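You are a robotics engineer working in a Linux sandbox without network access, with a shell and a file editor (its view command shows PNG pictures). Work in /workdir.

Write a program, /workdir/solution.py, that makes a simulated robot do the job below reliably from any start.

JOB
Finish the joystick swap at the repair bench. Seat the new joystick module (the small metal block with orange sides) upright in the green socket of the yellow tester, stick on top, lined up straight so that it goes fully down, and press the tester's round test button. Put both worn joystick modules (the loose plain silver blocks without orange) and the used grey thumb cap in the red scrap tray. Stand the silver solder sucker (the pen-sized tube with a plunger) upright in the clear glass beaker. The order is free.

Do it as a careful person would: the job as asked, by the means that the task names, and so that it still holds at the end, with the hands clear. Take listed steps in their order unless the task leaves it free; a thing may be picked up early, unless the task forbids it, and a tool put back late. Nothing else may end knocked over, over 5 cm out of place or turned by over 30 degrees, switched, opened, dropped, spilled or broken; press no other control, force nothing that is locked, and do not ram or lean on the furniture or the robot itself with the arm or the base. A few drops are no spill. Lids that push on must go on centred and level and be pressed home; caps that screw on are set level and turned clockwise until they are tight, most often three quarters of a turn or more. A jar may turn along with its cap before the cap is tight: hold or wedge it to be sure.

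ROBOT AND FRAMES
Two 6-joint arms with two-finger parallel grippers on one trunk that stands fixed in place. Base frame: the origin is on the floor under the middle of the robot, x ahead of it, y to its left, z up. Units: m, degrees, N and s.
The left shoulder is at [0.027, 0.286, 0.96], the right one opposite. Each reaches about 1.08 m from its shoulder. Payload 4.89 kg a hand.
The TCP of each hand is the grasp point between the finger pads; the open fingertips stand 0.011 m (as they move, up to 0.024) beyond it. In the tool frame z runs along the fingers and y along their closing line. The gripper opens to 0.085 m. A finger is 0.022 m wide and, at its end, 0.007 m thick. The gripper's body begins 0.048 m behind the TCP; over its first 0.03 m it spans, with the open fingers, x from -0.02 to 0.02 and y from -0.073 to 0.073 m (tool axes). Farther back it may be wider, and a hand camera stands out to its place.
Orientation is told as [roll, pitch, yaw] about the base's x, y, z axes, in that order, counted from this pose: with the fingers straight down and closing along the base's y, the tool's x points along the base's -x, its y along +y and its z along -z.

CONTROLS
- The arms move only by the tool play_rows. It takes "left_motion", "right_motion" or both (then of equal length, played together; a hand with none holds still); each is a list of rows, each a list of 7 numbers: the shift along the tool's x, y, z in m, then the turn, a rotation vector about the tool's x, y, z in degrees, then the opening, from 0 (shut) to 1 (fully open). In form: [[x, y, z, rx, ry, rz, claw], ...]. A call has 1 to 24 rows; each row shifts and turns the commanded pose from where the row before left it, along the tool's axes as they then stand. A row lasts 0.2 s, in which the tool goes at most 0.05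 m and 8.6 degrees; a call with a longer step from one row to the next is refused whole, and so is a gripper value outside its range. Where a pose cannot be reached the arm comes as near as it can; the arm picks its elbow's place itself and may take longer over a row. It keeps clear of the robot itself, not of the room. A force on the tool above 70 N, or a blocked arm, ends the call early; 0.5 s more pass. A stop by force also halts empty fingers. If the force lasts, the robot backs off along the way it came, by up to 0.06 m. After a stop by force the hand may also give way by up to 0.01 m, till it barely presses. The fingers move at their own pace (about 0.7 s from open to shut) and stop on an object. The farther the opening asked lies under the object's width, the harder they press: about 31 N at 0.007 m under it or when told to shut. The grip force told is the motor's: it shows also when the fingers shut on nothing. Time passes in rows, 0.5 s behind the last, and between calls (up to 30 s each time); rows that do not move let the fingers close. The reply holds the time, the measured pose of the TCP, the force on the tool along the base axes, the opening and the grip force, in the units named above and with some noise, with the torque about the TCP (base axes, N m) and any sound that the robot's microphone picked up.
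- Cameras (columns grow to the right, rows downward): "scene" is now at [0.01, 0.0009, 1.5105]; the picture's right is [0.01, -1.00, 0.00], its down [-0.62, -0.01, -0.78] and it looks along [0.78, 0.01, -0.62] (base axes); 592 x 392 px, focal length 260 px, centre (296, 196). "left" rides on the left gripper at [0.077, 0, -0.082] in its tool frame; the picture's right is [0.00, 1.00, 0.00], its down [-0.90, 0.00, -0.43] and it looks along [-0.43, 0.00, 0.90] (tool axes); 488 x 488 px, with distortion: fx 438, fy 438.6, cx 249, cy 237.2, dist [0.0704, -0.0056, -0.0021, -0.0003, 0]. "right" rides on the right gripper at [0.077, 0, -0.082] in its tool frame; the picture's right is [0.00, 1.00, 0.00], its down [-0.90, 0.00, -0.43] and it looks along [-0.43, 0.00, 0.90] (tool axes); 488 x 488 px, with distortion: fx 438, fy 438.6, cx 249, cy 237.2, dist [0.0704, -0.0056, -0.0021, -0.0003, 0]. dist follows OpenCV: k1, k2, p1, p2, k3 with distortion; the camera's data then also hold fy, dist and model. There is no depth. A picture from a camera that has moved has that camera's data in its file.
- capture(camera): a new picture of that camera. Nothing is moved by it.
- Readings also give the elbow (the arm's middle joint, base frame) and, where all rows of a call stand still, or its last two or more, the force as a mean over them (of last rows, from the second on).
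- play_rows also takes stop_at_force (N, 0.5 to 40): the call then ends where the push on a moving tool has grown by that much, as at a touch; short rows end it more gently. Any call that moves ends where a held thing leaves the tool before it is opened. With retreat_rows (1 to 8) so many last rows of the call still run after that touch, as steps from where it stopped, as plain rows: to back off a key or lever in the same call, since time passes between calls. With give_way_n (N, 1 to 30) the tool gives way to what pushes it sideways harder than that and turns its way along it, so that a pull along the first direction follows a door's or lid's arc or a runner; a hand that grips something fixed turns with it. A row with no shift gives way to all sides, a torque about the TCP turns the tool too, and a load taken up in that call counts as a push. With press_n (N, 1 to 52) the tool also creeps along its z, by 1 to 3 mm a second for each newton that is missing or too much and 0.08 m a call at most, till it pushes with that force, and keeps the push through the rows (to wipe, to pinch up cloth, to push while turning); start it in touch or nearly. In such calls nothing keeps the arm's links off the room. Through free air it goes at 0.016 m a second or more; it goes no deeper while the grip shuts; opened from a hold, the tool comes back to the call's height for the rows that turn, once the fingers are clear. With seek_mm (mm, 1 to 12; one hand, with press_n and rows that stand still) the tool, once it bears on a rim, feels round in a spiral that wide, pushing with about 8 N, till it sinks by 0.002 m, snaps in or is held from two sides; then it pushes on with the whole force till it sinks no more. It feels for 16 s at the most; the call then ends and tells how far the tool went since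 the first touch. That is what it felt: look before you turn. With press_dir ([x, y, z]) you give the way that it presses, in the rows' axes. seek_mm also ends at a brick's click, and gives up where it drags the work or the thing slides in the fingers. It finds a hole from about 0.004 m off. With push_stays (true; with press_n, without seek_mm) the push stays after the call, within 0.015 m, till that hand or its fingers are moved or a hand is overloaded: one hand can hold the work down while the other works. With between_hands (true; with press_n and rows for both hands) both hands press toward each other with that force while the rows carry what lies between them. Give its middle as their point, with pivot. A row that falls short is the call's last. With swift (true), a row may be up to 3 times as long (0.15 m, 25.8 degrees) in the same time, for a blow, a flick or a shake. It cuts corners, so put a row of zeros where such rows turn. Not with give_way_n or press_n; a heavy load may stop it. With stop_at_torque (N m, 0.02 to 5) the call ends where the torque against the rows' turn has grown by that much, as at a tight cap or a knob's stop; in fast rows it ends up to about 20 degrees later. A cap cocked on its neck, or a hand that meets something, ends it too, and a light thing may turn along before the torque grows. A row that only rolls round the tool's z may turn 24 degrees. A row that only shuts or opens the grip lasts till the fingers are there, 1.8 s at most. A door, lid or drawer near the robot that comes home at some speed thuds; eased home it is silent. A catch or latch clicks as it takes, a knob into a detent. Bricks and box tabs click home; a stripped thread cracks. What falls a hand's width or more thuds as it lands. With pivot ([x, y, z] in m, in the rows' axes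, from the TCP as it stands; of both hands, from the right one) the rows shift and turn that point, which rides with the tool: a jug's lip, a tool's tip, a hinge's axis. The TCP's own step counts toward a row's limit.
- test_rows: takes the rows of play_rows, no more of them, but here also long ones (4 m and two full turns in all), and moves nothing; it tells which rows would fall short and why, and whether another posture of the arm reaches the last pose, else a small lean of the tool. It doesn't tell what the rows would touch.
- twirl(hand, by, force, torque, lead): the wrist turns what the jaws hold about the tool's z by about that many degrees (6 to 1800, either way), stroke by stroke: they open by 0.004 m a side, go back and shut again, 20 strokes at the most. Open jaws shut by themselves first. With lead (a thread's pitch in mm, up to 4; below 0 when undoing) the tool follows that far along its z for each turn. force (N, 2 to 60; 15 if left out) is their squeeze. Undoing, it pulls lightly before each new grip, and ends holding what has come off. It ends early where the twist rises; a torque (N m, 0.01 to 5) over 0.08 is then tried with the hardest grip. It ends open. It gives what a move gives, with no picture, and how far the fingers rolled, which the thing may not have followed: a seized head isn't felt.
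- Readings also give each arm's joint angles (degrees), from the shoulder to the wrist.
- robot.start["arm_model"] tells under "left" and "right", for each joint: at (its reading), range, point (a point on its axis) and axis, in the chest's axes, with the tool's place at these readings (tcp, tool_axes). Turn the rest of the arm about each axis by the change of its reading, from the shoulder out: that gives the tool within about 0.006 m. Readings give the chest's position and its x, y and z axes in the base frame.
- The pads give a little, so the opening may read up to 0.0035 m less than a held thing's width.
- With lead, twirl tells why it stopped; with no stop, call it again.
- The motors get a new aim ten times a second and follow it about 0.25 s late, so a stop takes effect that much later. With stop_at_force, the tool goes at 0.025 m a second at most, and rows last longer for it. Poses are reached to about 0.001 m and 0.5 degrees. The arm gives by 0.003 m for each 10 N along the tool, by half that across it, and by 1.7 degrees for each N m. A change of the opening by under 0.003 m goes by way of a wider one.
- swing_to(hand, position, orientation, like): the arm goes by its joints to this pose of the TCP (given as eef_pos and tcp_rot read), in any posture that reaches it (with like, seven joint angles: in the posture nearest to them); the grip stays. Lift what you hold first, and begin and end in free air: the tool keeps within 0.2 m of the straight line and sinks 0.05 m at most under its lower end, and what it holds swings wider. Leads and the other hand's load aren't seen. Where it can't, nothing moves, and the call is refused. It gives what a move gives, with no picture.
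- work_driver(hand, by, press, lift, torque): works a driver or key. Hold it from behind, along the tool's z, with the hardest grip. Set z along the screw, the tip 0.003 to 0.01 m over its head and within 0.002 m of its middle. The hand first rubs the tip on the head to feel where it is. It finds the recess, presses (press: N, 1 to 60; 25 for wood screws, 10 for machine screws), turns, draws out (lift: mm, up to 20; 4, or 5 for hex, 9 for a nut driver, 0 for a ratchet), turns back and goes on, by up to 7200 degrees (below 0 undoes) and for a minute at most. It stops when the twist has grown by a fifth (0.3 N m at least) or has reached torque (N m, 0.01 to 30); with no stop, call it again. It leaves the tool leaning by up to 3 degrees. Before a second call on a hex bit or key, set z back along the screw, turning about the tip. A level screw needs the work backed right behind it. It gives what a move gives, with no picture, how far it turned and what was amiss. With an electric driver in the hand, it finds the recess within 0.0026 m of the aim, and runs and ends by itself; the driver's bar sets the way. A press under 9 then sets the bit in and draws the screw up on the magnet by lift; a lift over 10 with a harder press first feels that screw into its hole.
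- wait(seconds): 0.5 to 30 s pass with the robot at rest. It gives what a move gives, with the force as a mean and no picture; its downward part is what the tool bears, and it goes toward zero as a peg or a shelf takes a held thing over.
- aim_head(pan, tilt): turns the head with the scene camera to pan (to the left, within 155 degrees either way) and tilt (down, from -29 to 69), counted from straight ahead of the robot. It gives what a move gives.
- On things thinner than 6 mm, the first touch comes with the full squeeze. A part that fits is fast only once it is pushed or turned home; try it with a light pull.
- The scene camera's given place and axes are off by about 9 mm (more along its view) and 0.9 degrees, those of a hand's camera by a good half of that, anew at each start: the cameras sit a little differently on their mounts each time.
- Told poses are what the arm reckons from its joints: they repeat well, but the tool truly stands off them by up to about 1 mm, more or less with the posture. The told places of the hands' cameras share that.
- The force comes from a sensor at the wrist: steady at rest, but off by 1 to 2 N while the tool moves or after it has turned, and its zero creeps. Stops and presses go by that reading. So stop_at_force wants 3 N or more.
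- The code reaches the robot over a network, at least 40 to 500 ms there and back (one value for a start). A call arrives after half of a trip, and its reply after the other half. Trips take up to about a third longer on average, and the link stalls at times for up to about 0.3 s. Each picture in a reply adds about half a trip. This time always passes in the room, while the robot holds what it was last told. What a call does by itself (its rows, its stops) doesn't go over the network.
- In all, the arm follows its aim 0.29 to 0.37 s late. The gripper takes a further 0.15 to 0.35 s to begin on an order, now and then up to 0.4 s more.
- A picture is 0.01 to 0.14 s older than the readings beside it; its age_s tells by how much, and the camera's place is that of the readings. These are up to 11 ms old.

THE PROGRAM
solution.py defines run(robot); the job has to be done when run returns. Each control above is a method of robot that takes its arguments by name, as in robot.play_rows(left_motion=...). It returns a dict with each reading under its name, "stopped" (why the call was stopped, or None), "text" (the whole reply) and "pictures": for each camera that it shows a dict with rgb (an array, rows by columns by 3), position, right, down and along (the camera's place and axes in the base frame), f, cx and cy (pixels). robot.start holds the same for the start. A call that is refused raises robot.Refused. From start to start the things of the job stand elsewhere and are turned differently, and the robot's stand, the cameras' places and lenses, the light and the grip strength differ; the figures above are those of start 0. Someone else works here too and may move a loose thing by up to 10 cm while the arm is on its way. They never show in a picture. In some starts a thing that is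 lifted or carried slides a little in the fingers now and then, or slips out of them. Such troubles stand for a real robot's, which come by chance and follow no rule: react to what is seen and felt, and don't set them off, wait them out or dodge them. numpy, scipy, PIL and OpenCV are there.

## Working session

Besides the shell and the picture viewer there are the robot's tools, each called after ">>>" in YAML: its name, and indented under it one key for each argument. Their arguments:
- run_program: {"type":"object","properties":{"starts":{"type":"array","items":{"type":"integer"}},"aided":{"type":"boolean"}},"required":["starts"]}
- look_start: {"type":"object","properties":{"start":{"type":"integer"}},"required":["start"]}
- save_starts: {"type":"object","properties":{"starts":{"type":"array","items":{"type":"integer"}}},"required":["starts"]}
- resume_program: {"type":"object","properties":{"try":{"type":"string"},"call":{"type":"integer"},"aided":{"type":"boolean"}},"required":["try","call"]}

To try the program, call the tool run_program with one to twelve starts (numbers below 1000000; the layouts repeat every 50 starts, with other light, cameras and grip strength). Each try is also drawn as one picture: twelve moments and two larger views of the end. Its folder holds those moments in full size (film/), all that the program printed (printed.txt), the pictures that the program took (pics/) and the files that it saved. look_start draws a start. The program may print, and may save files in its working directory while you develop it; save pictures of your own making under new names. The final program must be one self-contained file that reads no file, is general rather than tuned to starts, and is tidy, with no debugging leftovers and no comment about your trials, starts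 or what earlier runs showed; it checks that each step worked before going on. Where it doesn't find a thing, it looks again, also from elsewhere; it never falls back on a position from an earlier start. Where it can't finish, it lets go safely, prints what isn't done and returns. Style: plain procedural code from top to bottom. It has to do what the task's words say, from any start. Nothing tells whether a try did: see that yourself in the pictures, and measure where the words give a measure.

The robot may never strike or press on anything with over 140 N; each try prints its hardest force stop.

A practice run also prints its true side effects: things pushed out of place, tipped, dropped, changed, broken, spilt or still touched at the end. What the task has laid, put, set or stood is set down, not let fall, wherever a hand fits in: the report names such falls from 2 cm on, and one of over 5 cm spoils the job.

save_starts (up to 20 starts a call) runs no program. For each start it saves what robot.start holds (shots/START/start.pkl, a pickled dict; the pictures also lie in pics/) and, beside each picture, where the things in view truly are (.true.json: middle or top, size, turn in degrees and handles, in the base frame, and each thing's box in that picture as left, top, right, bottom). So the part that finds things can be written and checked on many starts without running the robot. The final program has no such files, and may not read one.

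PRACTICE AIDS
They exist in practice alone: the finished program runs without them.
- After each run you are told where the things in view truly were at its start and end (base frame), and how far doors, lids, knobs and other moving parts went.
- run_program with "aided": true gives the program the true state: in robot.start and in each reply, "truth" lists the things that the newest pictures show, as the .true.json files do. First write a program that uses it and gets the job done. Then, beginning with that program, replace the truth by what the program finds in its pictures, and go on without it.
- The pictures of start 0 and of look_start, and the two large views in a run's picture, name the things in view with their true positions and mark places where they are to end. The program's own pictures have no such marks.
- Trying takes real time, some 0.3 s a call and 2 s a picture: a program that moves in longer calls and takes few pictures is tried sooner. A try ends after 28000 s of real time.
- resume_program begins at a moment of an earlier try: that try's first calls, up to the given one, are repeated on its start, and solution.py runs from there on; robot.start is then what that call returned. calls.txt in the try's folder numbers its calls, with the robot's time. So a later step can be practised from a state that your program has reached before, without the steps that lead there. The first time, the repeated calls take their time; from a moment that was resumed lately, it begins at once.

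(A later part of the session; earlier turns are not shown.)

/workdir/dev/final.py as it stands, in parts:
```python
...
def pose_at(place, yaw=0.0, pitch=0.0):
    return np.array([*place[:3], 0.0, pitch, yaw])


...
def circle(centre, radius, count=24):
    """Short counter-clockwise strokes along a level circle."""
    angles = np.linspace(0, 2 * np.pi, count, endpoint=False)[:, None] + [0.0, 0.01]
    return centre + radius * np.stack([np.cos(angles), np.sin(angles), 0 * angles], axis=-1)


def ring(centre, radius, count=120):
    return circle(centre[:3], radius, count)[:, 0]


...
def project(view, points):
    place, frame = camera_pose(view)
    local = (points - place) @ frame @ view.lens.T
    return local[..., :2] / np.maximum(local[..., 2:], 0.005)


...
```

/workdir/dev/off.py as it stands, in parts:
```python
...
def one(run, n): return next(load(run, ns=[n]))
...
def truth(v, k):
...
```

```bash
cd /workdir/dev; cat c_spot.py; cat off.py; cat x7.py; cat dbg.py
```

```text
# ---------------------------------------------------------------- finding things
# Each spot function searches a square around a place on the bench in one view.
# It returns finds, each with a pose and a score that is 1 where the find is barely credible.

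def make_find(pose, score):
    return SimpleNamespace(pose=pose, score=score)


def colour_mask(top, hue, spread, saturation, value=0.2):
    h, s, v = cv2.split(cv2.cvtColor(cv2.GaussianBlur(top[..., :3], None, 0.6), cv2.COLOR_RGB2HSV))
    return (np.abs(wrap(h - hue)) < spread) & (s > saturation) & (v > value)


def red(top):
    return colour_mask(top, 4, 16, 0.52, 0.15)


def whiteness(top):
    return np.log(top[..., :3].min(axis=2) + 0.1)


def orangeness(top):
    return np.clip(cv2.GaussianBlur(top[..., 0] - top[..., 1], None, 0.6) / 0.12 - 1, 0, 1)


def disc(radius):
    return cv2.getStructuringElement(cv2.MORPH_ELLIPSE, (2 * radius + 1,) * 2)


def standing_out(top, cell=0.001):
    """How much whiter than their surroundings the narrow things are."""
    white = whiteness(top)
    smooth = np.where(top[..., 3] > 0.99, cv2.morphologyEx(white, cv2.MORPH_CLOSE, disc(round(0.002 / cell))), 0)
    return white - cv2.morphologyEx(smooth, cv2.MORPH_OPEN, disc(round(0.014 / cell)))


def blobs(mask, least, most):
    """The blobs of a fitting area, each as a mask with its holes filled."""
    labels, _ = ndimage.label(ndimage.binary_fill_holes(mask), np.ones((3, 3)))
    areas = np.bincount(labels.ravel())
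    return [labels == label for label, area in enumerate(areas) if label and least < area < most]


def pixels_of(mask):
    return np.argwhere(mask)[:, ::-1].astype(np.int32)


def is_whole(blob, top):
    return ndimage.binary_erosion(top[..., 3] > 0.99, iterations=3)[blob].all()


def boxed(plane, top, blob):
    """The smallest box around the blob: its pose, with x along it, its length and its width."""
    centre, sides, angle = cv2.minAreaRect(pixels_of(blob))
    pose = pose_at(on_plane(plane, top, centre), plane[5] + angle + 90 * (sides[0] < sides[1]))
    return pose, (max(sides) + 0.5) / 1000, (min(sides) + 0.5) / 1000


def best_ring(plane, top, image, radii, contrast):
    """The place that is most fully ringed by a bright line between two darker ones."""
    image = np.where(top[..., 3] > 0.99, cv2.GaussianBlur(image, None, 0.6), np.nan)
    shares = []
    for x, y, _ in ring([0, 0, 0], 1.0, 32):
        inner, line, outer = (cv2.warpAffine(image, np.array([[1, 0, -r * x], [0, 1, -r * y]]), image.shape,
                                             borderValue=np.nan) for r in radii)
        shares.append(np.nan_to_num(np.clip((line - np.maximum(inner, outer)) / contrast, -0.5, 1)))
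    _, share, _, pixel = cv2.minMaxLoc(cv2.GaussianBlur(np.mean(shares, axis=0), None, 0.5))
    return pose_at(on_plane(plane, top, pixel)), share


def spot_tester(view, place, half):
    """A yellow frame with the green socket at one end."""
    plane = raised(place, PANEL_HEIGHT)
    top = top_view(view, plane, half)
    for blob in blobs(colour_mask(top, 45, 12, 0.5, 0.3), 600, 20000):
        pose, length, width = boxed(plane, top, blob)
        socket = blob & colour_mask(top, 145, 35, 0.25)
        if socket.sum() > 150:
            if relative(pose, boxed(plane, top, socket)[0])[0] > 0:
                pose[5] += 180
            yield make_find(pose, 2.0)
        elif width > 0.04 and length > 0.08:
            yield make_find(pose, 0.9)


def spot_tray(view, place, half):
    """A red box of the tray's size."""
    plane = raised(place, TRAY_HEIGHT)
    top = top_view(view, plane, half)
    for blob in blobs(cv2.morphologyEx(np.uint8(red(top)), cv2.MORPH_OPEN, disc(2)), 3000, 15000):
        pose, *size = boxed(plane, top, blob)
        misfit = np.abs(np.subtract(size, TRAY_SIZE)).sum()
        yield make_find(pose, 2 - misfit / 0.03 if is_whole(blob, top) else 0.9)


def spot_cap(view, place, half):
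    """The worn tan ring on top of the thumb cap."""
    plane = raised(place, CAP_HEIGHT)
    top = top_view(view, plane, half)
    tan = np.log((top[..., 1] + 0.03) / (top[..., 2] + 0.03))
    pose, share = best_ring(plane, top, tan, (2, 6.8, 10.8), 0.12)
    yield make_find(pose, share / 0.75)


def spot_beaker(view, place, half):
    """The beaker's rim, which shows as a dark ring."""
    plane = raised(place, BEAKER_HEIGHT - 0.001)
    top = top_view(view, plane, half)
    darkness = -np.log(top[..., :3].mean(axis=2) + 0.03)
    pose, share = best_ring(plane, top, darkness, (30, 33.3, 36.8), 0.15)
    yield make_find(pose, share / 0.5)


def rim_shows(view, beaker):
    """Whether a dark line runs where the beaker's rim should be, also when it is seen at a slant."""
    light = np.log(cv2.GaussianBlur(view.image[..., :3].mean(axis=2), None, 0.8) + 0.05)
    lines = cv2.dilate(cv2.morphologyEx(light, cv2.MORPH_BLACKHAT, disc(4)), disc(2))
    return np.percentile(sample(lines, project(view, placed(beaker, circle([0, 0, 0], 0.0333, 60)))), 35) > 0.08


@cache
def draw_module(yaw, tilt, spin):
    """The new module from above, in cells of half a mm, with one channel for metal and one for orange."""
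    metal, orange = (1, 0), (0, 1.5)
    boxes = [([(-6.5, 6.5), (-6.5, 6.5), (-6.5, 6)], metal), ([(6.5, 11.5), (-3.3, 3.3), (-7, 0)], metal),
             ([(-1, 1), (-1, 1), (6, 14)], metal),
             ([(-9.2, -6.5), (-4.3, 4.3), (-5, 5)], orange), ([(-4.3, 4.3), (6.5, 9.2), (-5, 5)], orange)]
    turn = Rotation.from_euler("ZYZ", [yaw, -tilt, spin], degrees=True)
    parts = [(turn.apply(list(product(*box))), colour) for box, colour in boxes]
    image = np.zeros((195, 195, 2), np.float32)
    for corners, colour in sorted(parts, key=lambda part: part[0][:, 2].mean()):
        cv2.fillConvexPoly(image, cv2.convexHull(np.int32(corners[:, :2] * 6 + 97.5)), colour)
    return cv2.resize(image, (65, 65), interpolation=cv2.INTER_AREA)


def spot_module(view, place, half):
    """Match the ways the new module can rest to each orange patch; fallen over, its yaw points to its base."""
    plane = raised(place, 0.01)
    top = top_view(view, plane, half)
    rests = [*product(range(0, 360, 3), [0], [0]), *product(range(0, 360, 10), [90, 128], range(0, 360, 90))]
    for blob in blobs(ndimage.binary_dilation(orangeness(top) > 0.5, disc(4)), 120, 700):
        patch = pose_at(boxed(plane, top, blob)[0])
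        close = top_view(view, patch, 0.035, 0.0005)
        orange = orangeness(close)
        metal = np.clip(standing_out(close, 0.0005) / 0.3 - 0.3, 0, 1) * (1 - orange)
        image = np.dstack([metal, 1.5 * orange])[18:-18, 18:-18]
        fit, pixel, (yaw, tilt, _) = max(
            (*cv2.minMaxLoc(cv2.matchTemplate(image, draw_module(*rest), cv2.TM_CCOEFF_NORMED))[1::2], rest)
            for rest in rests)
        yield make_find(pose_at(on_plane(patch, image, np.add(pixel, 32), 0.0005), yaw, -tilt), fit / 0.73)


def spot_worn(view, place, half):
    """Bright blocks of a module's size, without orange, that lie free on the bench or the mat."""
    plane = raised(place, PLATE_HEIGHT)
    top = top_view(view, plane, half)
    white, orange = whiteness(top), orangeness(top) > 0.5
    for blob in blobs(orange, 400, np.inf):
        orange &= ~ndimage.binary_dilation(blob, iterations=2)
    slopes = cv2.Scharr(white, -1, 1, 0) + 1j * cv2.Scharr(white, -1, 0, 1)
    mat = cv2.morphologyEx(np.uint8(colour_mask(top, 194, 14, 0.5, 0.1)), cv2.MORPH_OPEN, disc(1))
    ground = np.ones_like(mat)
    surely_mat = cv2.blur(mat * 255, (9, 9)) > 200
    if surely_mat.any():
        cv2.fillConvexPoly(ground, cv2.convexHull(pixels_of(surely_mat)), 0)
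    for blob in blobs(cv2.morphologyEx(np.uint8(standing_out(top) > 0.25), cv2.MORPH_CLOSE, disc(1)), 100, 800):
        gap = ndimage.distance_transform_edt(~blob)
        around = (gap > 2) & (gap < 8)
        background = np.percentile(white[around], 75)
        blob &= white > 0.7 * background + 0.3 * np.percentile(white[blob], 80)
        if blob.sum() < 70 or (ground | mat)[around].mean() < 0.6 or not is_whole(blob, top):
            continue
        pose, length, width = boxed(plane, top, blob)
        if width < 0.012 or not 0.015 < length < 0.032 or orange[gap < 4].sum() >= 8:
            continue
        if next(spot_cap(view, at_height(pose, place[2]), 0.018)).score < 0.9:
            pose[5] = np.angle(np.sum((slopes ** 4 / (abs(slopes) ** 2 + 1e-9))[gap < 2]), deg=True) / 4
            yield make_find(pose, (white[blob].mean() - background) / 0.25)


def spot_sucker(view, place, half):
    """Match a bright barrel with a thin bright rod behind it, first coarsely and then finely."""
    patches = [(-0.063, 0.048, 0, 0.009, 1.0), (-0.063, 0.048, 0.011, 0.015, -0.7),
               (-0.112, -0.078, 0, 0.0015, 0.4), (-0.112, -0.078, 0.004, 0.009, -0.4),
               (-0.071, -0.065, 0, 0.009, -0.15), (0.05, 0.056, 0, 0.009, -0.15)]
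    pose = raised(place, 0.013)
    for span, cell, turns in [(half + 0.08, 0.002, np.arange(0, 360, 3)), (0.14, 0.001, np.arange(-3, 3.1, 0.5))]:
        top = top_view(view, pose, span, cell)
        image = np.clip(standing_out(top, cell) / 0.4, 0, 1)
        count = round(0.115 / cell)
        y, x = np.mgrid[-count:count + 1, -count:count + 1] * cell
        pattern = np.zeros(x.shape)
        for back, front, inner, outer, weight in patches:
            patch = (back <= x) & (x <= front) & (inner <= abs(y)) & (abs(y) <= outer)
            pattern += weight * patch / patch.sum()
        matches = []
        for turn in turns:
            kernel = ndimage.rotate(pattern, -turn, reshape=False, order=1)
            _, fit, _, pixel = cv2.minMaxLoc(cv2.filter2D(image, -1, kernel, borderType=cv2.BORDER_CONSTANT))
            matches.append((fit, pixel, turn))
        fit, pixel, turn = max(matches)
        pose = pose_at(on_plane(pose, top, pixel, cell), pose[5] + turn)
    yield make_find(pose, fit / 0.7)


def spot_newcomers(before, after, place, half):
    """Small things that were not there in an earlier view from the same place."""
    plane = raised(place, 0.01)
    old, new = (np.log(cv2.GaussianBlur(top_view(view, plane, half), None, 1.0) + 0.05) for view in (before, after))
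    seen = cv2.erode(np.minimum(old, new)[..., 3], disc(3)) > 0
    new -= np.median((new - old)[seen], axis=0)
    change = np.maximum(new - cv2.dilate(old, disc(2)), cv2.erode(old, disc(2)) - new).max(axis=2).clip(0) * seen
    for blob in blobs(ndimage.binary_opening(ndimage.binary_closing(change > 0.06, disc(3)), disc(3)), 150, 1800):
        pose = pose_at(on_plane(plane, new, np.average(pixels_of(blob), axis=0, weights=change[blob])))
        novelty = change[blob].mean() * new[blob].std(axis=0).sum() / old[blob].std(axis=0).sum()
        yield make_find(pose, min(novelty / 0.27, 2 - apart(pose, place) / 0.2))


def relief(views, place):
    """Points on the edges in the first view, each at the height where the other views agree with it."""
    def local(image):
        return cv2.GaussianBlur(image, None, 2.5)

    details = []
    for view in views:
        colours = np.log(cv2.GaussianBlur(view.image[..., :3], None, 0.8) + 0.1)
        details.append(np.dstack([colours - local(colours), cv2.erode(view.image[..., 3], disc(8))]))
    first = details[0][..., :3]
    power = local((first ** 2).sum(axis=2))
    heights = np.arange(0, 0.135, 0.0015)
    fits = []
    for height in heights:
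        to_plane = np.linalg.inv(plane_to_picture(views[0], raised(place, height)))
        likeness = []
        for view, detail in zip(views[1:], details[1:]):
            other = cv2.warpPerspective(detail, plane_to_picture(view, raised(place, height)) @ to_plane,
                                        power.shape[::-1], flags=cv2.INTER_LINEAR | cv2.WARP_INVERSE_MAP)
            shared, own = (local(np.einsum("ijk,ijk->ij", other[..., :3], image)) for image in (first, other[..., :3]))
            likeness.append(other[..., 3] * 2 * shared / (power + own + 0.001))
        fits.append((np.sum(likeness, axis=0) - np.min(likeness, axis=0)) / (len(likeness) - 1))
    on_edge = power > 0.6 * cv2.dilate(power, disc(3))
    rows, columns = np.nonzero(on_edge & (np.max(fits, axis=0) * details[0][..., 3] > 0.7))
    eye, frame = camera_pose(views[0])
    rays = np.column_stack([columns, rows, np.ones(len(rows))]) @ (frame @ np.linalg.inv(views[0].lens)).T
    drops = place[2] + heights[np.argmax(fits, axis=0)[rows, columns]] - eye[2]
    points = eye + rays * (drops / rays[:, 2])[:, None]
    return points[cKDTree(points).query_ball_point(points, 0.006, return_length=True) > 60]


def match_barrel(before, after, poses):
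    """The pose of the sucker whose edges are most plainly new in the later view, and that share of them."""
    change = np.subtract(*(np.log(cv2.GaussianBlur(view.image[..., :3], None, 1.0) + 0.1) for view in (after, before)))
    eye = camera_pose(after)[0]

    def share(pose):
        spine = placed(pose, np.linspace([-0.05, 0, 0], [0.045, 0, 0], 30))
        across = np.cross(axes(pose)[:, 0], pose[:3] - eye)
        steps = np.array([-0.008, 0.008, -0.012, 0.012])[:, None, None] * across / np.linalg.norm(across)
        inner, outer = np.split(sample(change, project(after, spine + steps)), 2)
        return np.clip(np.linalg.norm(inner - outer, axis=2) / 0.15 - 0.3, 0, 1).mean(axis=1).min()

    best = max(poses, key=share)
    return best, share(best)


import glob, pickle, os, sys, time
import numpy as np, cv2
from mont import mont
from lv import bgr, rd
np.set_printoptions(precision=4, suppress=True, linewidth=200)
for f in ['a_motion.py', 'b_camera.py', 'c_spot.py']:
    if os.path.exists('/workdir/dev/' + f): exec(open('/workdir/dev/' + f).read())
_M = {}
def mounts(run):
    if run not in _M:
        m = {}
        for f in sorted(glob.glob(rd(run) + '/v*.pkl'))[::-1]:
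            d = pickle.load(open(f, 'rb')); m.setdefault(d['arm']['side'], d['arm']['mount'])
            if len(m) == 2: break
        _M[run] = m
    return _M[run]
def load(run, pick=lambda d: True, ns=None):
    for f in sorted(glob.glob(rd(run) + '/v*.pkl')):
        n = int(os.path.basename(f)[1:-4])
        if ns is not None and n not in ns: continue
        d = pickle.load(open(f, 'rb')); d['label'] = d.get('label') or ''
        if not pick(d): continue
        arm = SimpleNamespace(side=d['arm']['side'], mount=mounts(run)[d['arm']['side']], width=d['width'], pose=d['tool'], base=np.array([0.06, 0.42 if d['arm']['side'] == 'left' else -0.42, 0.96]))
        pic = d.get('picture') or dict(rgb=d['rgb'], f=d['focal'][0], fy=d['focal'][1], cx=d['centre'][0], cy=d['centre'][1], dist=d['dist'], position=d['place'], right=d['axes'][:, 0], down=d['axes'][:, 1], along=d['axes'][:, 2])
        v = make_view(arm, pic); v.truth = d['truth']; v.stack = d['stack']; v.label = d['label']; v.tag = f'{run}/{n}'; v.n = n
        yield v
def one(run, n): return next(load(run, ns=[n]))
NAMES = dict(tester='stick drift tester', tray='scrap tray', beaker='water beaker', cap='used thumb cap', module='new joystick module', worn='worn joystick module', sucker='solder sucker')
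def truth(v, k):
    out = []
    for t in v.truth or []:
        if t['name'] == NAMES[k] and 'centre' in t:
            p = pose_at(t['centre'], t['yaw'])
            if k == 'beaker': p[:3] = placed(p, [0.002, 0, 0])
            if k == 'module': p[:3] = placed(p, [-0.0012, -0.0012, 0.003])
            if k == 'sucker': p[5] = wrap(p[5] + 90)
            out.append(p)
    return out
R12 = ['12.%d' % s for s in (0, 4, 6, 7, 8, 9, 10, 11)]
_MORE += ['rim_shows']

import pickle as _pk, sys as _sys, time as _time
_NAMES = ['new joystick module', 'used thumb cap', 'solder sucker', 'water beaker', 'scrap tray', 'stick drift tester', 'worn joystick module']
class Spy:
    def __init__(s, robot):
        s._r = robot; s.start = robot.start; s.Refused = robot.Refused; s.n = 0; s.last = robot.start; s.truth = robot.start.get('truth'); s.log = open('log.txt', 'w'); s.known = {}
    def __getattr__(s, name):
        def call(**kw):
            r = getattr(s._r, name)(**kw); s.n += 1
            s.truth = r.get('truth'); s.reply = r
            if 'clock' in r:
                s.last = r
                h = 'left' if 'left_motion' in kw else 'right'
                extra = [l for l in r['text'].split('\n') if l.startswith('heard')]
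                print(s.n, name, r['clock'], h, len(kw.get(h + '_motion', [])), kw.get('stop_at_force', ''), r[h + '_eef_pos'], r[h + '_tcp_rot'], 'F', r[h + '_ft_force'], 'w', r[h + '_gripper_width'], extra or '', 'q', r[h + '_joint angles'], r['stopped'] or '', file=s.log, flush=True)
            elif name == 'test_rows':
                print(s.n, name, r['text'], file=s.log, flush=True)
            return r
        return call
_capture = capture
def capture(arm):
    v = _capture(arm); s = arm.robot; p = s.reply['pictures'][arm.side]
    d = dict(picture=p, rgb=p['rgb'], arm=dict(side=arm.side, mount=arm.mount.copy()), truth=s.truth, width=arm.width, tool=arm.pose)
    f = _sys._getframe(1); st = []
    while f and f.f_code.co_name not in ('run', 'attempt'):
        if f.f_code.co_name != 'traced': st.append(f.f_code.co_name)
        if 'name' in f.f_locals and f.f_code.co_name != 'traced': d['label'] = f.f_locals['name']
        f = f.f_back
    d['stack'] = st
    _pk.dump(d, open('v%03d.pkl' % s.n, 'wb')); print(s.n, 'capture', arm.side, st, file=s.log, flush=True)
    for t in s.truth or []:
        if t['name'] in _NAMES and 'centre' in t:
            k = t['name'] + (str(t['size'][0]) if 'worn' in t['name'] else ''); c = np.array(t['centre'])
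            if k not in s.known or np.linalg.norm(s.known[k] - c) > 0.003: print('TRUTH', k, c, t['yaw'], t['tilt'], *(('inhand', relative(arm.pose, c)) if arm.load else ()), file=s.log); s.known[k] = c
    return v
def _brief(x):
    if isinstance(x, (tuple, list)): return '(' + ' '.join(_brief(y) for y in x[:3]) + ')'
    if isinstance(x, np.ndarray): return str(x.round(4)) if x.size <= 6 else '.'
    if isinstance(x, SimpleNamespace): return _brief((x.pose, x.score)) if hasattr(x, 'score') else '.'
    return '%.4g' % x if isinstance(x, (float, np.floating)) else getattr(x, '__name__', str(x))
def _trace(fname, log):
    g = globals()[fname]
    def traced(*a, **k):
        r = g(*a, **k)
        more = _brief(float(clearance(r, a[2], a[3]))) if fname == 'clearest' else (a[1].mount * 1000, a[0].poses['tester']) if fname == 'calibrate' else int(r.sum()) if fname == 'look_into_tray' else ''
        print('>', fname, *[_brief(x) for x in a if isinstance(x, str) or callable(x)], '->', _brief(r), more, file=log, flush=True); return r
    traced.__name__ = fname
    globals()[fname] = traced
_run = run
def run(robot):
    np.set_printoptions(precision=4, suppress=True, linewidth=200)
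    spy = Spy(robot); out = _sys.stdout; t0 = _time.time()
    for f in ['finds_in', 'locate', 'calibrate', 'clearest', 'fit_plate', 'fit_tester', 'attempt', 'look_into_tray', 'match_barrel'] + _MORE:
        if f in globals(): _trace(f, spy.log)
    class Tee:
        def write(s, t):
            spy.log.write(t)
            if not _QUIET or 'done' in t: out.write(t)
        def flush(s): spy.log.flush()
    _sys.stdout = Tee()
    try: _run(spy)
    finally: _sys.stdout = out; print('real', _time.time() - t0, _time.process_time(), file=spy.log, flush=True)
_MORE = []; _QUIET = False
```

```bash
cd /workdir/dev; cat a_motion.py b_camera.py
```

```text
"""Finish the joystick swap: seat and test the new module, scrap the old parts, put the sucker away."""

from functools import cache
from itertools import product
from types import SimpleNamespace

import cv2
import numpy as np
from scipy import ndimage
from scipy.optimize import least_squares
from scipy.spatial import cKDTree
from scipy.spatial.transform import Rotation

# The hand, in m and degrees.
FULL_OPENING = 0.085
SMALL_OPENING = 0.032
CAMERA_PLACE = np.array([0.077, 0.0, -0.082])
CAMERA_TILT = 25.6

# The things. The tester's frame lies on its panel, a module's on its top plate with x toward
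# the click switch, and the sucker's in the middle of its body with x toward the nozzle.
USUAL_BENCH_HEIGHT = 0.85
PANEL_HEIGHT = 0.0283
TESTER_SIZE = (0.13, 0.09)
SOCKET = np.array([-0.038, 0.0, 0.0])
BUTTON = np.array([0.022, -0.022, 0.003])
PLATE_HEIGHT = 0.014
MODULE_FOOT = np.array([0.0012, 0.0012, -PLATE_HEIGHT])
TRAY_SIZE = (0.104, 0.096)
TRAY_HEIGHT = 0.034
CAP_HEIGHT = 0.019
BEAKER_HEIGHT = 0.095
SUCKER_TIP = np.array([0.0755, 0.0, 0.0])
SUCKER_COLLAR = np.array([-0.07, 0.0, 0.0])


class Trouble(Exception):
    """A step did not go as planned."""


# ---------------------------------------------------------------- geometry
# A pose is [x, y, z, roll, pitch, yaw] in the base frame, in m and degrees.

def pose_at(place, yaw=0.0, pitch=0.0):
    return np.array([*place[:3], 0.0, pitch, yaw])


def raised(pose, by):
    return pose + np.eye(len(pose))[2] * by


def at_height(pose, z):
    return raised(pose, z - pose[2])


def shifted(pose, by):
    return pose + [*by, 0, 0, 0]


def wrap(angle):
    return (angle + 180) % 360 - 180


def bearing(vector):
    return np.degrees(np.arctan2(vector[1], vector[0]))


def apart(a, b):
    """The distance as seen from above."""
    return np.linalg.norm(a[..., :2] - b[:2], axis=-1)


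def axes(pose):
    return Rotation.from_euler("xyz", pose[3:], degrees=True).as_matrix()


def tool_axes(pose):
    return axes(pose) * [-1.0, 1.0, -1.0]


def placed(pose, points):
    """Points given in the pose's frame, in the base frame."""
    return pose[:3] + np.asarray(points) @ axes(pose).T


def relative(pose, points):
    """Points given in the base frame, in the pose's frame."""
    return (points[..., :3] - pose[:3]) @ axes(pose)


def pinned(pose, point):
    """The pose shifted so that a point of its frame comes to where its origin was."""
    return shifted(pose, -axes(pose) @ point)


def lies_over(place, pose, size):
    return np.all(np.abs(relative(pose, place)[:2]) < np.array(size) / 2)


def rectangle(centre, length, width, count=10, span=0.8):
    """Short counter-clockwise strokes, as pairs of points, along a level rectangle."""
    corners = centre + np.array([[1, -1, 0], [1, 1, 0], [-1, 1, 0], [-1, -1, 0]]) * [length, width, 0] / 2
    shares = np.linspace(0.5 - span / 2, 0.5 + span / 2, count)[:, None, None] + [[0.0], [0.01]]
    return np.concatenate([a + shares * (b - a) for a, b in zip(corners, np.roll(corners, -1, axis=0))])


def circle(centre, radius, count=24):
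    """Short counter-clockwise strokes along a level circle."""
    angles = np.linspace(0, 2 * np.pi, count, endpoint=False)[:, None] + [0.0, 0.01]
    return centre + radius * np.stack([np.cos(angles), np.sin(angles), 0 * angles], axis=-1)


def ring(centre, radius, count=120):
    return circle(centre[:3], radius, count)[:, 0]


TESTER_OUTLINE = np.concatenate([rectangle([0, 0, 0], 0.12, 0.08)[:, ::-1],
                                 rectangle([0.022, 0.01, 0.0004], 0.06, 0.022)])
PLATE_OUTLINE = np.concatenate([rectangle([0, 0, 0], 0.013, 0.013, span=0.75),
                                circle([0, 0, 0], 0.0046)[:, ::-1]])


# ---------------------------------------------------------------- motion

def make_arm(robot, side):
    start = robot.start
    arm = SimpleNamespace(
        robot=robot, side=side, opening=FULL_OPENING, mount=np.zeros(6), load=None,
        base=np.add(start["chest position"], start["arm_model"][side]["point"][0]),
        aim=np.append(start[side + "_eef_pos"], start[side + "_tcp_rot"]))
    take_readings(arm, start)
    return arm


def take_readings(arm, reply):
    """Note the readings, and keep the reckoned aim within the arm's accuracy of them."""
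    arm.pose = np.append(reply[arm.side + "_eef_pos"], reply[arm.side + "_tcp_rot"])
    arm.pose[5] = arm.aim[5] + wrap(arm.pose[5] - arm.aim[5])
    slack = np.array([0.0008] * 3 + [0.5] * 3)
    slack[[3, 5]] /= np.cos(np.radians(arm.pose[4]))
    arm.aim = arm.pose + np.clip(arm.aim - arm.pose, -slack, slack)
    arm.width = reply[arm.side + "_gripper_width"]
    arm.text = reply["text"]


def rows_through(arm, poses, step, turn=8.0):
    rows, last = [], arm.aim
    for goal in poses:
        change = goal - last
        count = max(1, np.linalg.norm(change[:3]) / step, np.abs(change[3:]).sum() / turn)
        for pose in np.linspace(last, goal, int(np.ceil(count)) + 1)[1:]:
            to_tool = tool_axes(last).T
            twist = Rotation.from_matrix(to_tool @ tool_axes(pose)).as_rotvec(degrees=True)
            rows.append(np.r_[to_tool @ (pose - last)[:3], twist, arm.opening / FULL_OPENING].tolist())
            last = pose
    return rows


def reachable(arm, *poses):
    reply = arm.robot.test_rows(**{arm.side + "_motion": rows_through(arm, poses, 0.2, 45.0)})
    return "short" not in reply["text"]


def play(arm, poses, step, **options):
    """Go through the poses in straight lines; returns why the arm stopped early, or None."""
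    rows = rows_through(arm, poses, step)
    for done in range(0, len(rows), 24):
        reply = arm.robot.play_rows(**{arm.side + "_motion": rows[done:done + 24]}, **options)
        if reply["stopped"]:
            break
    arm.aim = poses[-1].copy()
    take_readings(arm, reply)
    if arm.load and arm.width < 0.002:
        raise Trouble(f"the {arm.load.name} left the fingers")
    return reply["stopped"]


def move(arm, *poses, step=0.04):
    for pose in poses:
        for _ in range(2):
            stopped = play(arm, [pose], step)
            if stopped:
                raise Trouble(stopped)
            if np.linalg.norm((arm.pose - pose)[:3]) < 0.003:
                break


def feel(arm, pose, force=4.0, step=0.002):
    """Go slowly toward the pose; tells whether something was touched on the way."""
    return play(arm, [pose], step, stop_at_force=force) is not None


def set_grip(arm, opening):
    arm.opening = opening
    play(arm, [arm.aim] * 2, 1.0)


def finger_reach(opening):
    """How far the fingertips stand beyond the TCP."""
    return np.interp(opening, [0.0, 0.015, 0.025, 0.038, 0.051, 0.085],
                     [0.0237, 0.024, 0.0237, 0.0225, 0.0207, 0.0107])


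def arm_heading(arm, place):
    """The tool's yaw at which the last joint is in the middle of its range."""
    offset = np.degrees(np.arcsin(0.134 / max(apart(place, arm.base), 0.2)))
    return bearing(place[:2] - arm.base[:2]) + np.sign(arm.base[1]) * offset


def fingertips_at(arm, place, yaw, pitch=0.0):
    """The tool pose that has the tips of the nearly shut fingers at the place."""
    heading = arm_heading(arm, place)
    return pinned(pose_at(place, heading + wrap(yaw - heading), pitch), [0, 0, -finger_reach(0.016)])


def aloft(arm, pose, z):
    """The pose at another height, drawn in as far as the arm's reach there demands."""
    reach = np.interp(z - arm.base[2], [-0.09, 0.0, 0.15, 0.3], [0.915, 0.895, 0.83, 0.7])
    inward = max(0, 1 - reach / apart(pose, arm.base)) * (arm.base - pose[:3])
    return at_height(shifted(pose, inward), z)


def clearance(pose, opening, points):
    """The gap between the hand and the points, leaving out a few stray ones."""
    half = opening / 2
    back, front, side, above_tips = np.array([
        [-0.011, 0.011, half + 0.0075, 0.0], [-0.011, 0.011, half + 0.013, 0.008],
        [-0.014, 0.014, half + 0.028, 0.035], [-0.02, 0.02, half + 0.042, 0.048],
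        [-0.02, 0.02, 0.071, 0.068], [-0.06, 0.102, 0.025, 0.098], [-0.045, 0.045, 0.045, 0.115]]).T
    x, y, z = ((points - pose[:3]) @ tool_axes(pose)).T[:, :, None]
    gaps = np.max([back - x, x - front, np.abs(y) - side, above_tips + z - finger_reach(opening)], axis=0)
    return np.sort(gaps.min(axis=1))[3]


def clearest(arm, poses, opening, points, enough=0.012):
    """The pose with most room for the hand; where there is enough, the one easiest on the wrist."""
    def merit(pose):
        twist = abs(pose[5] - arm_heading(arm, pose))
        return min(clearance(pose, opening, points), enough) - 1e-5 * twist - (twist > 170)

    return max(poses, key=merit)


# ---------------------------------------------------------------- cameras

def capture(arm):
    return make_view(arm, arm.robot.capture(camera=arm.side)["pictures"][arm.side])


def make_view(arm, picture):
    """A picture freed of distortion; a fourth channel is 1 where it shows the room."""
    lens = np.array([[picture["f"], 0, picture["cx"]],
                     [0, picture.get("fy", picture["f"]), picture["cy"]], [0, 0, 1]], float)
    rgb = np.asarray(picture["rgb"], np.float32) / 255
    image = cv2.undistort(cv2.cvtColor(rgb, cv2.COLOR_RGB2RGBA), lens,
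                          np.array(picture.get("dist", [0.0] * 5), float))
    view = SimpleNamespace(arm=arm, image=image, lens=lens, place=np.array(picture["position"]),
                           axes=np.column_stack([picture["right"], picture["down"], picture["along"]]))
    room = (image[..., 3] > 0.99).astype(np.uint8)
    half, tip = arm.width / 2, finger_reach(arm.width)
    finger = np.array([[x, half + y, tip - z] for x in (-0.013, 0.013)
                       for y, z in [(-0.002, -0.002), (0.01, -0.002), (-0.002, 0.07), (0.05, 0.07)]])
    for side in (-1, 1):
        corners = project(view, arm.pose[:3] + finger * [1, side, 1] @ tool_axes(arm.pose).T)
        cv2.fillConvexPoly(room, cv2.convexHull(corners.astype(np.int32)), 0)
    image[..., 3] = room
    return view


def camera_pose(view):
    """The camera's place and axes, corrected for how it sits on its mount."""
    mount = view.arm.mount
    return view.place + view.axes @ mount[:3], view.axes @ Rotation.from_rotvec(mount[3:]).as_matrix()


def project(view, points):
    place, frame = camera_pose(view)
    local = (points - place) @ frame @ view.lens.T
    return local[..., :2] / np.maximum(local[..., 2:], 0.005)


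def plane_to_picture(view, pose):
    """The homography from x and y in the pose's frame to the picture."""
    place, frame = camera_pose(view)
    return view.lens @ frame.T @ np.column_stack([axes(pose)[:, :2], pose[:3] - place])


def top_view(view, pose, half, cell=0.001):
    """The picture laid on a square of the level plane around the pose."""
    count = round(half / cell)
    grid = np.array([[cell, 0, -count * cell], [0, cell, -count * cell], [0, 0, 1]])
    return cv2.warpPerspective(view.image, plane_to_picture(view, pose) @ grid, (2 * count + 1,) * 2,
                               flags=cv2.INTER_LINEAR | cv2.WARP_INVERSE_MAP)


def on_plane(pose, top, pixel, cell=0.001):
    """The place that a pixel of a top view stands for."""
    return placed(pose, np.append((np.asarray(pixel) - len(top) // 2) * cell, 0))


def viewpoint(target, distance, yaw, pitch):
    """The tool pose from which the hand camera looks straight at the target."""
    pose = pose_at(target, yaw, pitch)
    sight = np.array([-np.sin(np.radians(CAMERA_TILT)), 0.0, np.cos(np.radians(CAMERA_TILT))])
    pose[:3] -= tool_axes(pose) @ (CAMERA_PLACE + distance * sight)
    return pose


def sample(image, pixels):
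    return cv2.remap(image, pixels.astype(np.float32), None, cv2.INTER_LINEAR)


def find_edges(view, image, strokes, reach):
    """Where the image falls most steeply from the left to the right of each stroke."""
    pixels = project(view, strokes)
    along = pixels[:, 1] - pixels[:, 0]
    normals = along[:, ::-1] * [-1, 1] / (np.linalg.norm(along, axis=1, keepdims=True) + 1e-12)
    steps = np.arange(-reach - 2, reach + 2.01, 0.1)
    profiles = sample(image, pixels[:, :1] + steps[:, None] * normals[:, None])
    fall = -ndimage.gaussian_filter1d(profiles, 8, order=1, mode="nearest")[:, 20:-20]
    best = fall.argmax(axis=1)
    edges = pixels[:, 0] + steps[20 + best, None] * normals
    inside = np.all((edges > 15) & (edges < np.array(image.shape[::-1]) - 15), axis=1)
    valid = inside & (best > 0) & (best < fall.shape[1] - 1) & (fall.max(axis=1) > 0.0005)
    return edges, normals, valid


def edge_misses(view, strokes, found):
    edges, normals, valid = found
    return np.where(valid, np.sum((project(view, strokes[:, 0]) - edges) * normals, axis=1), 9.0)


def fit_outline(view, channel, outline, pose, reaches, free):
    """Refine a pose until the outline lies on the edges in one colour channel.

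    Returns the pose, the share of the outline that fits, and the edges."""
    light = view.image[..., channel] ** 2.2
    units = np.diag([0.001, 0.001, 0.001, 1.0, 1.0, 1.0])[list(free)]
    for reach in reaches:
        found = find_edges(view, light, placed(pose, outline), reach)
        fit = least_squares(lambda change: edge_misses(view, placed(pose + change @ units, outline), found),
                            np.zeros(len(free)), loss="cauchy", f_scale=reach / 6)
        pose = pose + fit.x @ units
    return pose, np.mean(np.abs(fit.fun) < 1.0), found


def search_outline(view, channel, outline, pose, span):
    """Shift a pose by up to the span, to where the outline is most plainly bright on its left."""
    steps = np.linspace(-span, span, 49)
    shifts = np.array([[x, y, 0] for x in steps for y in steps])
    strokes = placed(pose, outline)
    leftward = np.cross([0, 0, 1], strokes[:, 1] - strokes[:, 0])
    leftward *= span / 15 / np.linalg.norm(leftward, axis=1, keepdims=True)
    light = np.log(cv2.GaussianBlur(view.image[..., channel], None, 0.6) + 0.03)
    left, right = (sample(light, project(view, shifts[:, None] + strokes[:, 0] + side))
                   for side in (leftward, -leftward))
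    return shifted(pose, shifts[np.clip(left - right, 0, 0.2).sum(axis=1).argmax()])


def fit_tester(view, tester):
    return fit_outline(view, 1, TESTER_OUTLINE, tester, (18, 12, 6, 3), free=(0, 1, 2, 5))


def fit_plate(view, plate, free=(0, 1, 5)):
    """Find a module's top plate near the pose; returns its pose and the share that fits."""
    plate = search_outline(view, 2, PLATE_OUTLINE, plate, 0.006)
    return fit_outline(view, 2, PLATE_OUTLINE, plate, (3, 3), free)[:2]
```

```bash
cd /workdir/dev; ls /workdir/runs/032_start1215 | tail -40 | tr '\n' ' '; grep -nE "capture|Trouble|rim_shows|match_barrel|TRUTH solder|TRUTH water|locate" /workdir/runs/032_start1215/log.txt | tail -70 | cut -c1-200
```

```text
v133.pkl v135.pkl v137.pkl v139.pkl v149.pkl v155.pkl v157.pkl v159.pkl v161.pkl v163.pkl v165.pkl v167.pkl v175.pkl v182.pkl v184.pkl v186.pkl v188.pkl v190.pkl v192.pkl v194.pkl v196.pkl v204.pkl v210.pkl v212.pkl v214.pkl v224.pkl v226.pkl v237.pkl v239.pkl v249.pkl v252.pkl v264.pkl v266.pkl v279.pkl v281.pkl v283.pkl v293.pkl v295.pkl v306.pkl v308.pkl 283:159 capture right ['look_from', 'look_down', 'locate', 'examine', 'scrap']
285:> locate worn module -> ([  0.8122  -0.0984   0.8644   0.       0.     -27.4841] .) 
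287:161 capture right ['look_from', 'look_down', 'look_around', 'examine', 'scrap']
289:163 capture right ['look_from', 'look_around', 'examine', 'scrap']
291:165 capture right ['look_from', 'look_around', 'examine', 'scrap']
293:167 capture right ['look_from', 'look_around', 'examine', 'scrap']
303:175 capture right ['scrap']
312:182 capture right ['look_from', 'look_down', 'locate', 'look_into_tray', 'check_tray']
315:> locate tray -> ([  0.5094  -0.1666   0.8844   0.       0.     177.8389] .) 
319:184 capture right ['look_from', 'look_down', 'locate', 'examine', 'scrap']
321:> locate beaker -> ([ 0.413  -0.009   0.9444  0.      0.      0.    ] .) 
331:186 capture right ['look_from', 'look_down', 'locate', 'examine', 'scrap']
334:188 capture right ['look_from', 'look_down', 'locate', 'examine', 'scrap']
336:> locate worn module -> ([ 0.6175 -0.031   0.8644  0.      0.      1.2184] .) 
338:190 capture right ['look_from', 'look_down', 'look_around', 'examine', 'scrap']
340:192 capture right ['look_from', 'look_around', 'examine', 'scrap']
342:194 capture right ['look_from', 'look_around', 'examine', 'scrap']
344:196 capture right ['look_from', 'look_around', 'examine', 'scrap']
354:204 capture right ['scrap']
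362:210 capture right ['look_from', 'look_down', 'locate', 'look_into_tray', 'check_tray']
365:> locate tray -> ([  0.5094  -0.1667   0.8844   0.       0.     178.0251] .) 
369:212 capture right ['look_from', 'look_down', 'locate', 'stand_sucker']
371:> locate beaker -> ([ 0.413  -0.009   0.9444  0.      0.      0.    ] .) 
381:214 capture right ['look_from', 'look_down', 'locate', 'pick_up_sucker', 'stand_sucker']
383:> locate solder sucker -> ([ 0.7575 -0.1314  0.8634  0.      0.      7.5   ] .) 
393:224 capture left ['look_from', 'stand_sucker']
394:TRUTH solder sucker [ 0.759 -0.132  1.033] -83.0 0
396:226 capture left ['stand_sucker']
397:TRUTH solder sucker [ 0.403 -0.006  1.05 ] -101.0 80
398:> match_barrel -> ([  0.4032  -0.0052   1.0506   0.      78.5    -10.6518] 0.8727) 
399:> rim_shows -> False 
400:Trouble: the sucker is not seen over the beaker
412:237 capture right ['look_from', 'look_down', 'locate', 'stand_sucker']
413:TRUTH solder sucker [ 0.758 -0.133  0.865] -83.0 0
415:> locate beaker -> ([ 0.412  -0.009   0.9444  0.      0.      0.    ] .) 
417:239 capture right ['look_from', 'look_down', 'locate', 'pick_up_sucker', 'stand_sucker']
419:> locate solder sucker -> ([ 0.7576 -0.1316  0.8634  0.      0.      6.5   ] .) 
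429:249 capture left ['look_from', 'stand_sucker']
430:TRUTH solder sucker [ 0.758 -0.133  1.033] -83.0 0
433:252 capture left ['stand_sucker']
434:TRUTH solder sucker [ 0.398 -0.007  1.047] -101.0 82
435:> match_barrel -> ([  0.3987  -0.0059   1.0496   0.      79.5    -10.5714] 0.8371) 
436:> rim_shows -> False 
437:Trouble: the sucker is not seen over the beaker
450:264 capture right ['look_from', 'look_down', 'locate', 'stand_sucker']
451:TRUTH solder sucker [ 0.759 -0.134  0.865] -83.0 0
453:> locate beaker -> ([ 0.413  -0.009   0.9444  0.      0.      0.    ] .) 
455:266 capture right ['look_from', 'look_down', 'locate', 'pick_up_sucker', 'stand_sucker']
457:> locate solder sucker -> ([ 0.7576 -0.1318  0.8634  0.      0.      6.    ] .) 
465:Trouble: the solder sucker left the fingers
467:Trouble: stopped in row 1 (right hand): the held thing left the tool; the commanded pose is now the measured one
473:279 capture right ['look_from', 'look_down', 'locate', 'stand_sucker']
474:TRUTH solder sucker [ 0.704 -0.124  0.866] -100.0 68
476:> locate beaker -> ([ 0.412  -0.009   0.9444  0.      0.      0.    ] .) 
478:281 capture right ['look_from', 'look_down', 'locate', 'pick_up_sucker', 'stand_sucker']
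481:283 capture right ['look_from', 'look_down', 'locate', 'pick_up_sucker', 'stand_sucker']
483:> locate solder sucker -> ([ 0.7045 -0.1226  0.8634  0.      0.     -1.    ] .) 
493:293 capture left ['look_from', 'stand_sucker']
494:TRUTH solder sucker [ 0.705 -0.124  1.039] -99.0 66
496:295 capture left ['stand_sucker']
497:TRUTH solder sucker [ 0.402 -0.009  1.05 ] -35.0 85
498:> match_barrel -> ([  0.4011  -0.0074   1.0494   0.      78.5    -10.5714] 0.6654) 
499:> rim_shows -> False 
500:Trouble: the sucker is not seen over the beaker
512:306 capture right ['look_from', 'look_down', 'locate', 'stand_sucker']
513:TRUTH solder sucker [ 0.705 -0.124  0.866] -101.0 67
515:> locate beaker -> ([ 0.413  -0.009   0.9444  0.      0.      0.    ] .) 
517:308 capture right ['look_from', 'look_down', 'locate', 'pick_up_sucker', 'stand_sucker']
519:> locate solder sucker -> ([  0.7055  -0.1225   0.8634   0.       0.     357.5   ] .) 
526:Trouble: the solder sucker left the fingers
```

```bash
cd /workdir/dev; sed -n 455,472p /workdir/runs/032_start1215/log.txt | cut -c1-260; sed -n 519,540p /workdir/runs/032_start1215/log.txt | cut -c1-260; cat mont.py; cat > q14.py <<'E'
from off import *
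ims=[]
for n in (212,224,226):
    v=one('32.1215',n); b=pose_at([0.413,-0.009,0.9444]); 
    print(truth(v,'beaker'), [t for t in v.truth if 'beaker' in t['name']])
    im=(v.image[...,2::-1]*255).astype(np.uint8).copy()
    px=project(v,ring(b,0.0333,24)); c=px.mean(0).astype(int)
    im=cv2.resize(im,None,fx=4,fy=4,interpolation=cv2.INTER_CUBIC)
    for p in px: cv2.circle(im,tuple(((p+0.5)*4).astype(int)),1,(0,0,255),-1)
    ims.append(im[max(0,c[1]*4-300):c[1]*4+300,c[0]*4-300:c[0]*4+300])
cv2.imwrite('v.png',np.hstack(ims))
E
python3 q14.py
```

```text
266 capture right ['look_from', 'look_down', 'locate', 'pick_up_sucker', 'stand_sucker']
> finds_in solder sucker -> (([ 0.7576 -0.1318  0.8634  0.      0.      6.    ] 1.513)) 
> locate solder sucker -> ([ 0.7576 -0.1318  0.8634  0.      0.      6.    ] .) 
267 play_rows 542.5 right 17  [0.6872, -0.1395, 1.0096] [-0.1, 0.3, 5.9] F [-0.5, 0.0, -0.8] w 0.0292  q [12.9, 27.0, 0.0, 75.8, 102.5, 90.1, 7.0] 
268 play_rows 543.9 right 3  [0.6866, -0.1396, 0.9154] [-0.1, 0.4, 5.7] F [0.1, -0.2, 0.1] w 0.0292  q [12.9, 31.1, 0.0, 83.9, 114.6, 90.1, 7.2] 
269 play_rows 548.5 right 20 4.0 [0.6865, -0.1395, 0.8814] [-0.1, 0.3, 5.7] F [-0.8, -0.2, 0.5] w 0.0292  q [12.9, 33.2, 0.0, 86.0, 118.9, 90.1, 7.2] stopped in row 20 (right hand): the force on the tool changed by as much as was asked; the commanded pose now 
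270 play_rows 549.5 right 1  [0.6867, -0.1394, 0.8825] [-0.1, 0.3, 5.7] F [-0.5, -0.4, -0.2] w 0.0292  q [12.9, 33.1, 0.0, 86.0, 118.8, 90.1, 7.2] 
271 play_rows 551.2 right 2  [0.6867, -0.1394, 0.8826] [-0.1, 0.3, 5.7] F [-0.3, -0.3, -0.1] w 0.02  q [12.9, 33.1, 0.0, 86.0, 118.8, 90.1, 7.2] 
272 play_rows 553.2 right 6  [0.6866, -0.1395, 0.9331] [-0.1, 0.4, 5.7] F [-0.5, 0.2, -0.6] w 0.02  q [12.9, 30.2, 0.0, 82.6, 112.4, 90.1, 7.2] 
273 play_rows 555.0 right 5  [0.6875, -0.1396, 1.0507] [-0.1, 0.3, 5.7] F [-0.4, 0.1, -0.4] w 0.0  q [12.9, 26.0, 0.0, 71.1, 96.8, 90.1, 7.2] 
Trouble: the solder sucker left the fingers
274 play_rows 555.9 right 14  [0.6877, -0.14, 1.0493] [-0.2, 0.5, 5.7] F [0.9, 0.7, -1.1] w 0.0  q [12.8, 26.0, 0.0, 71.2, 96.8, 90.1, 7.1] stopped in row 1 (right hand): the held thing left the tool; the commanded pose is now the measured one
Trouble: stopped in row 1 (right hand): the held thing left the tool; the commanded pose is now the measured one
275 play_rows 559.5 right 14  [0.3546, -0.5205, 1.2032] [-0.1, 0.3, 0.4] F [-0.4, 0.5, -0.4] w 0.0  q [-44.1, -27.3, 0.0, 101.3, 73.9, 90.3, -44.4] 
276 play_rows 560.6 right 1  [0.3516, -0.5209, 1.2011] [-0.2, 0.4, 0.4] F [-0.4, 0.3, -0.5] w 0.0  q [-44.4, -27.7, 0.0, 101.8, 74.0, 90.4, -44.8] 
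> attempt stand_sucker -> False 
277 play_rows 564.4 right 14  [0.4352, 0.0098, 1.061] [0.1, 26.1, 35.3] F [-1.3, -0.5, 0.3] w 0.0852  q [35.3, 25.0, 0.0, 68.3, 67.2, 89.9, 0.0] 
278 play_rows 565.4 right 1  [0.4402, 0.0093, 1.0633] [0.2, 26.0, 35.8] F [-1.2, -0.5, -0.1] w 0.0852  q [35.0, 25.4, 0.0, 67.4, 66.8, 90.2, -0.7] 
> locate solder sucker -> ([  0.7055  -0.1225   0.8634   0.       0.     357.5   ] .) 
309 play_rows 633.3 right 16  [0.6357, -0.1197, 1.0105] [0.1, 0.1, -2.3] F [0.2, 0.1, -0.1] w 0.0288  q [15.6, 21.7, 0.0, 83.4, 105.1, 89.9, 17.9] 
310 play_rows 634.8 right 3  [0.6353, -0.1196, 0.9167] [0.1, 0.1, -2.2] F [-0.2, 0.1, -0.2] w 0.0288  q [15.6, 26.3, 0.0, 91.3, 117.6, 89.9, 17.8] 
311 play_rows 639.8 right 21 4.0 [0.635, -0.1195, 0.876] [0.1, 0.1, -2.2] F [0.1, 0.0, 0.0] w 0.0288  q [15.6, 29.0, 0.0, 94.0, 122.9, 89.9, 17.8] 
312 play_rows 640.8 right 1  [0.6354, -0.1196, 0.8778] [0.1, 0.1, -2.2] F [0.1, -0.5, -0.2] w 0.0288  q [15.6, 28.9, 0.0, 93.8, 122.7, 89.9, 17.8] 
313 play_rows 642.5 right 2  [0.6354, -0.1196, 0.8779] [-0.4, 0.1, -2.2] F [-0.1, -0.7, -0.4] w 0.02 ['heard: click'] q [15.8, 29.0, 0.0, 93.6, 122.4, 90.4, 18.0] 
314 play_rows 644.7 right 6  [0.6356, -0.1196, 0.9264] [-0.4, 0.1, -2.2] F [0.1, -0.2, -0.6] w 0.0  q [15.8, 25.8, 0.0, 90.5, 116.1, 90.4, 18.0] stopped in row 6 (right hand): the held thing left the tool; the commanded pose is now the measured one
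Trouble: the solder sucker left the fingers
315 play_rows 646.1 right 3  [0.6351, -0.119, 1.0088] [-0.4, 0.1, -2.2] F [0.0, 0.0, -0.1] w 0.0  q [15.9, 21.9, 0.0, 83.4, 105.1, 90.4, 18.0] 
316 play_rows 649.7 right 14  [0.3516, -0.5196, 1.2022] [-0.2, -0.1, 0.6] F [-0.3, -0.2, -0.3] w 0.0  q [-44.6, -28.0, 0.0, 101.9, 74.1, 90.1, -45.1] 
> attempt stand_sucker -> False 
> attempt recover -> True 
Not done: standing the solder sucker in the beaker.
real 575.1684713363647 55.547494224
import sys,cv2,numpy as np,pickle
def load(f):
    if f.endswith('.pkl'):
        p=pickle.load(open(f,'rb'))['pictures']; return np.ascontiguousarray(list(p.values())[0]['rgb'][...,::-1])
    return cv2.imread(f)
def mont(ims,cols,out='/workdir/dev/v.png',labels=None):
    h=max(i.shape[0] for i in ims);w=max(i.shape[1] for i in ims)
    rows=(len(ims)+cols-1)//cols
    M=np.zeros((rows*h,cols*w,3),np.uint8)
    for k,i in enumerate(ims):
        M[k//cols*h:k//cols*h+i.shape[0],k%cols*w:k%cols*w+i.shape[1]]=i
        if labels: cv2.putText(M,str(labels[k]),(k%cols*w+3,k//cols*h+13),0,0.45,(0,255,255),1)
    cv2.imwrite(out,M)
if __name__=='__main__':
    cols=int(sys.argv[1]);sc=float(sys.argv[2]);fs=sys.argv[3:]
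    mont([cv2.resize(load(f),None,fx=sc,fy=sc,interpolation=cv2.INTER_CUBIC if sc>1 else cv2.INTER_AREA) for f in fs],cols,labels=[f.split('/')[-1] if 'runs' not in f else f.split('/')[1]+'/'+f.split('/')[-1] for f in fs])
[array([  0.413,  -0.011,   0.897,   0.   ,   0.   , 179.   ])] [{'name': 'water beaker', 'centre': [0.415, -0.011, 0.897], 'size': [0.075, 0.071, 0.095], 'yaw': 179.0, 'tilt': 0, 'foot_top_z': [0.85, 0.945]}]
[array([  0.413,  -0.011,   0.897,   0.   ,   0.   , 179.   ])] [{'name': 'water beaker', 'centre': [0.415, -0.011, 0.897], 'size': [0.075, 0.071, 0.095], 'yaw': 179.0, 'tilt': 0, 'foot_top_z': [0.85, 0.945]}]
[array([  0.413,  -0.011,   0.897,   0.   ,   0.   , 179.   ])] [{'name': 'water beaker', 'centre': [0.415, -0.011, 0.897], 'size': [0.075, 0.071, 0.095], 'yaw': 179.0, 'tilt': 0, 'foot_top_z': [0.85, 0.945]}]
```

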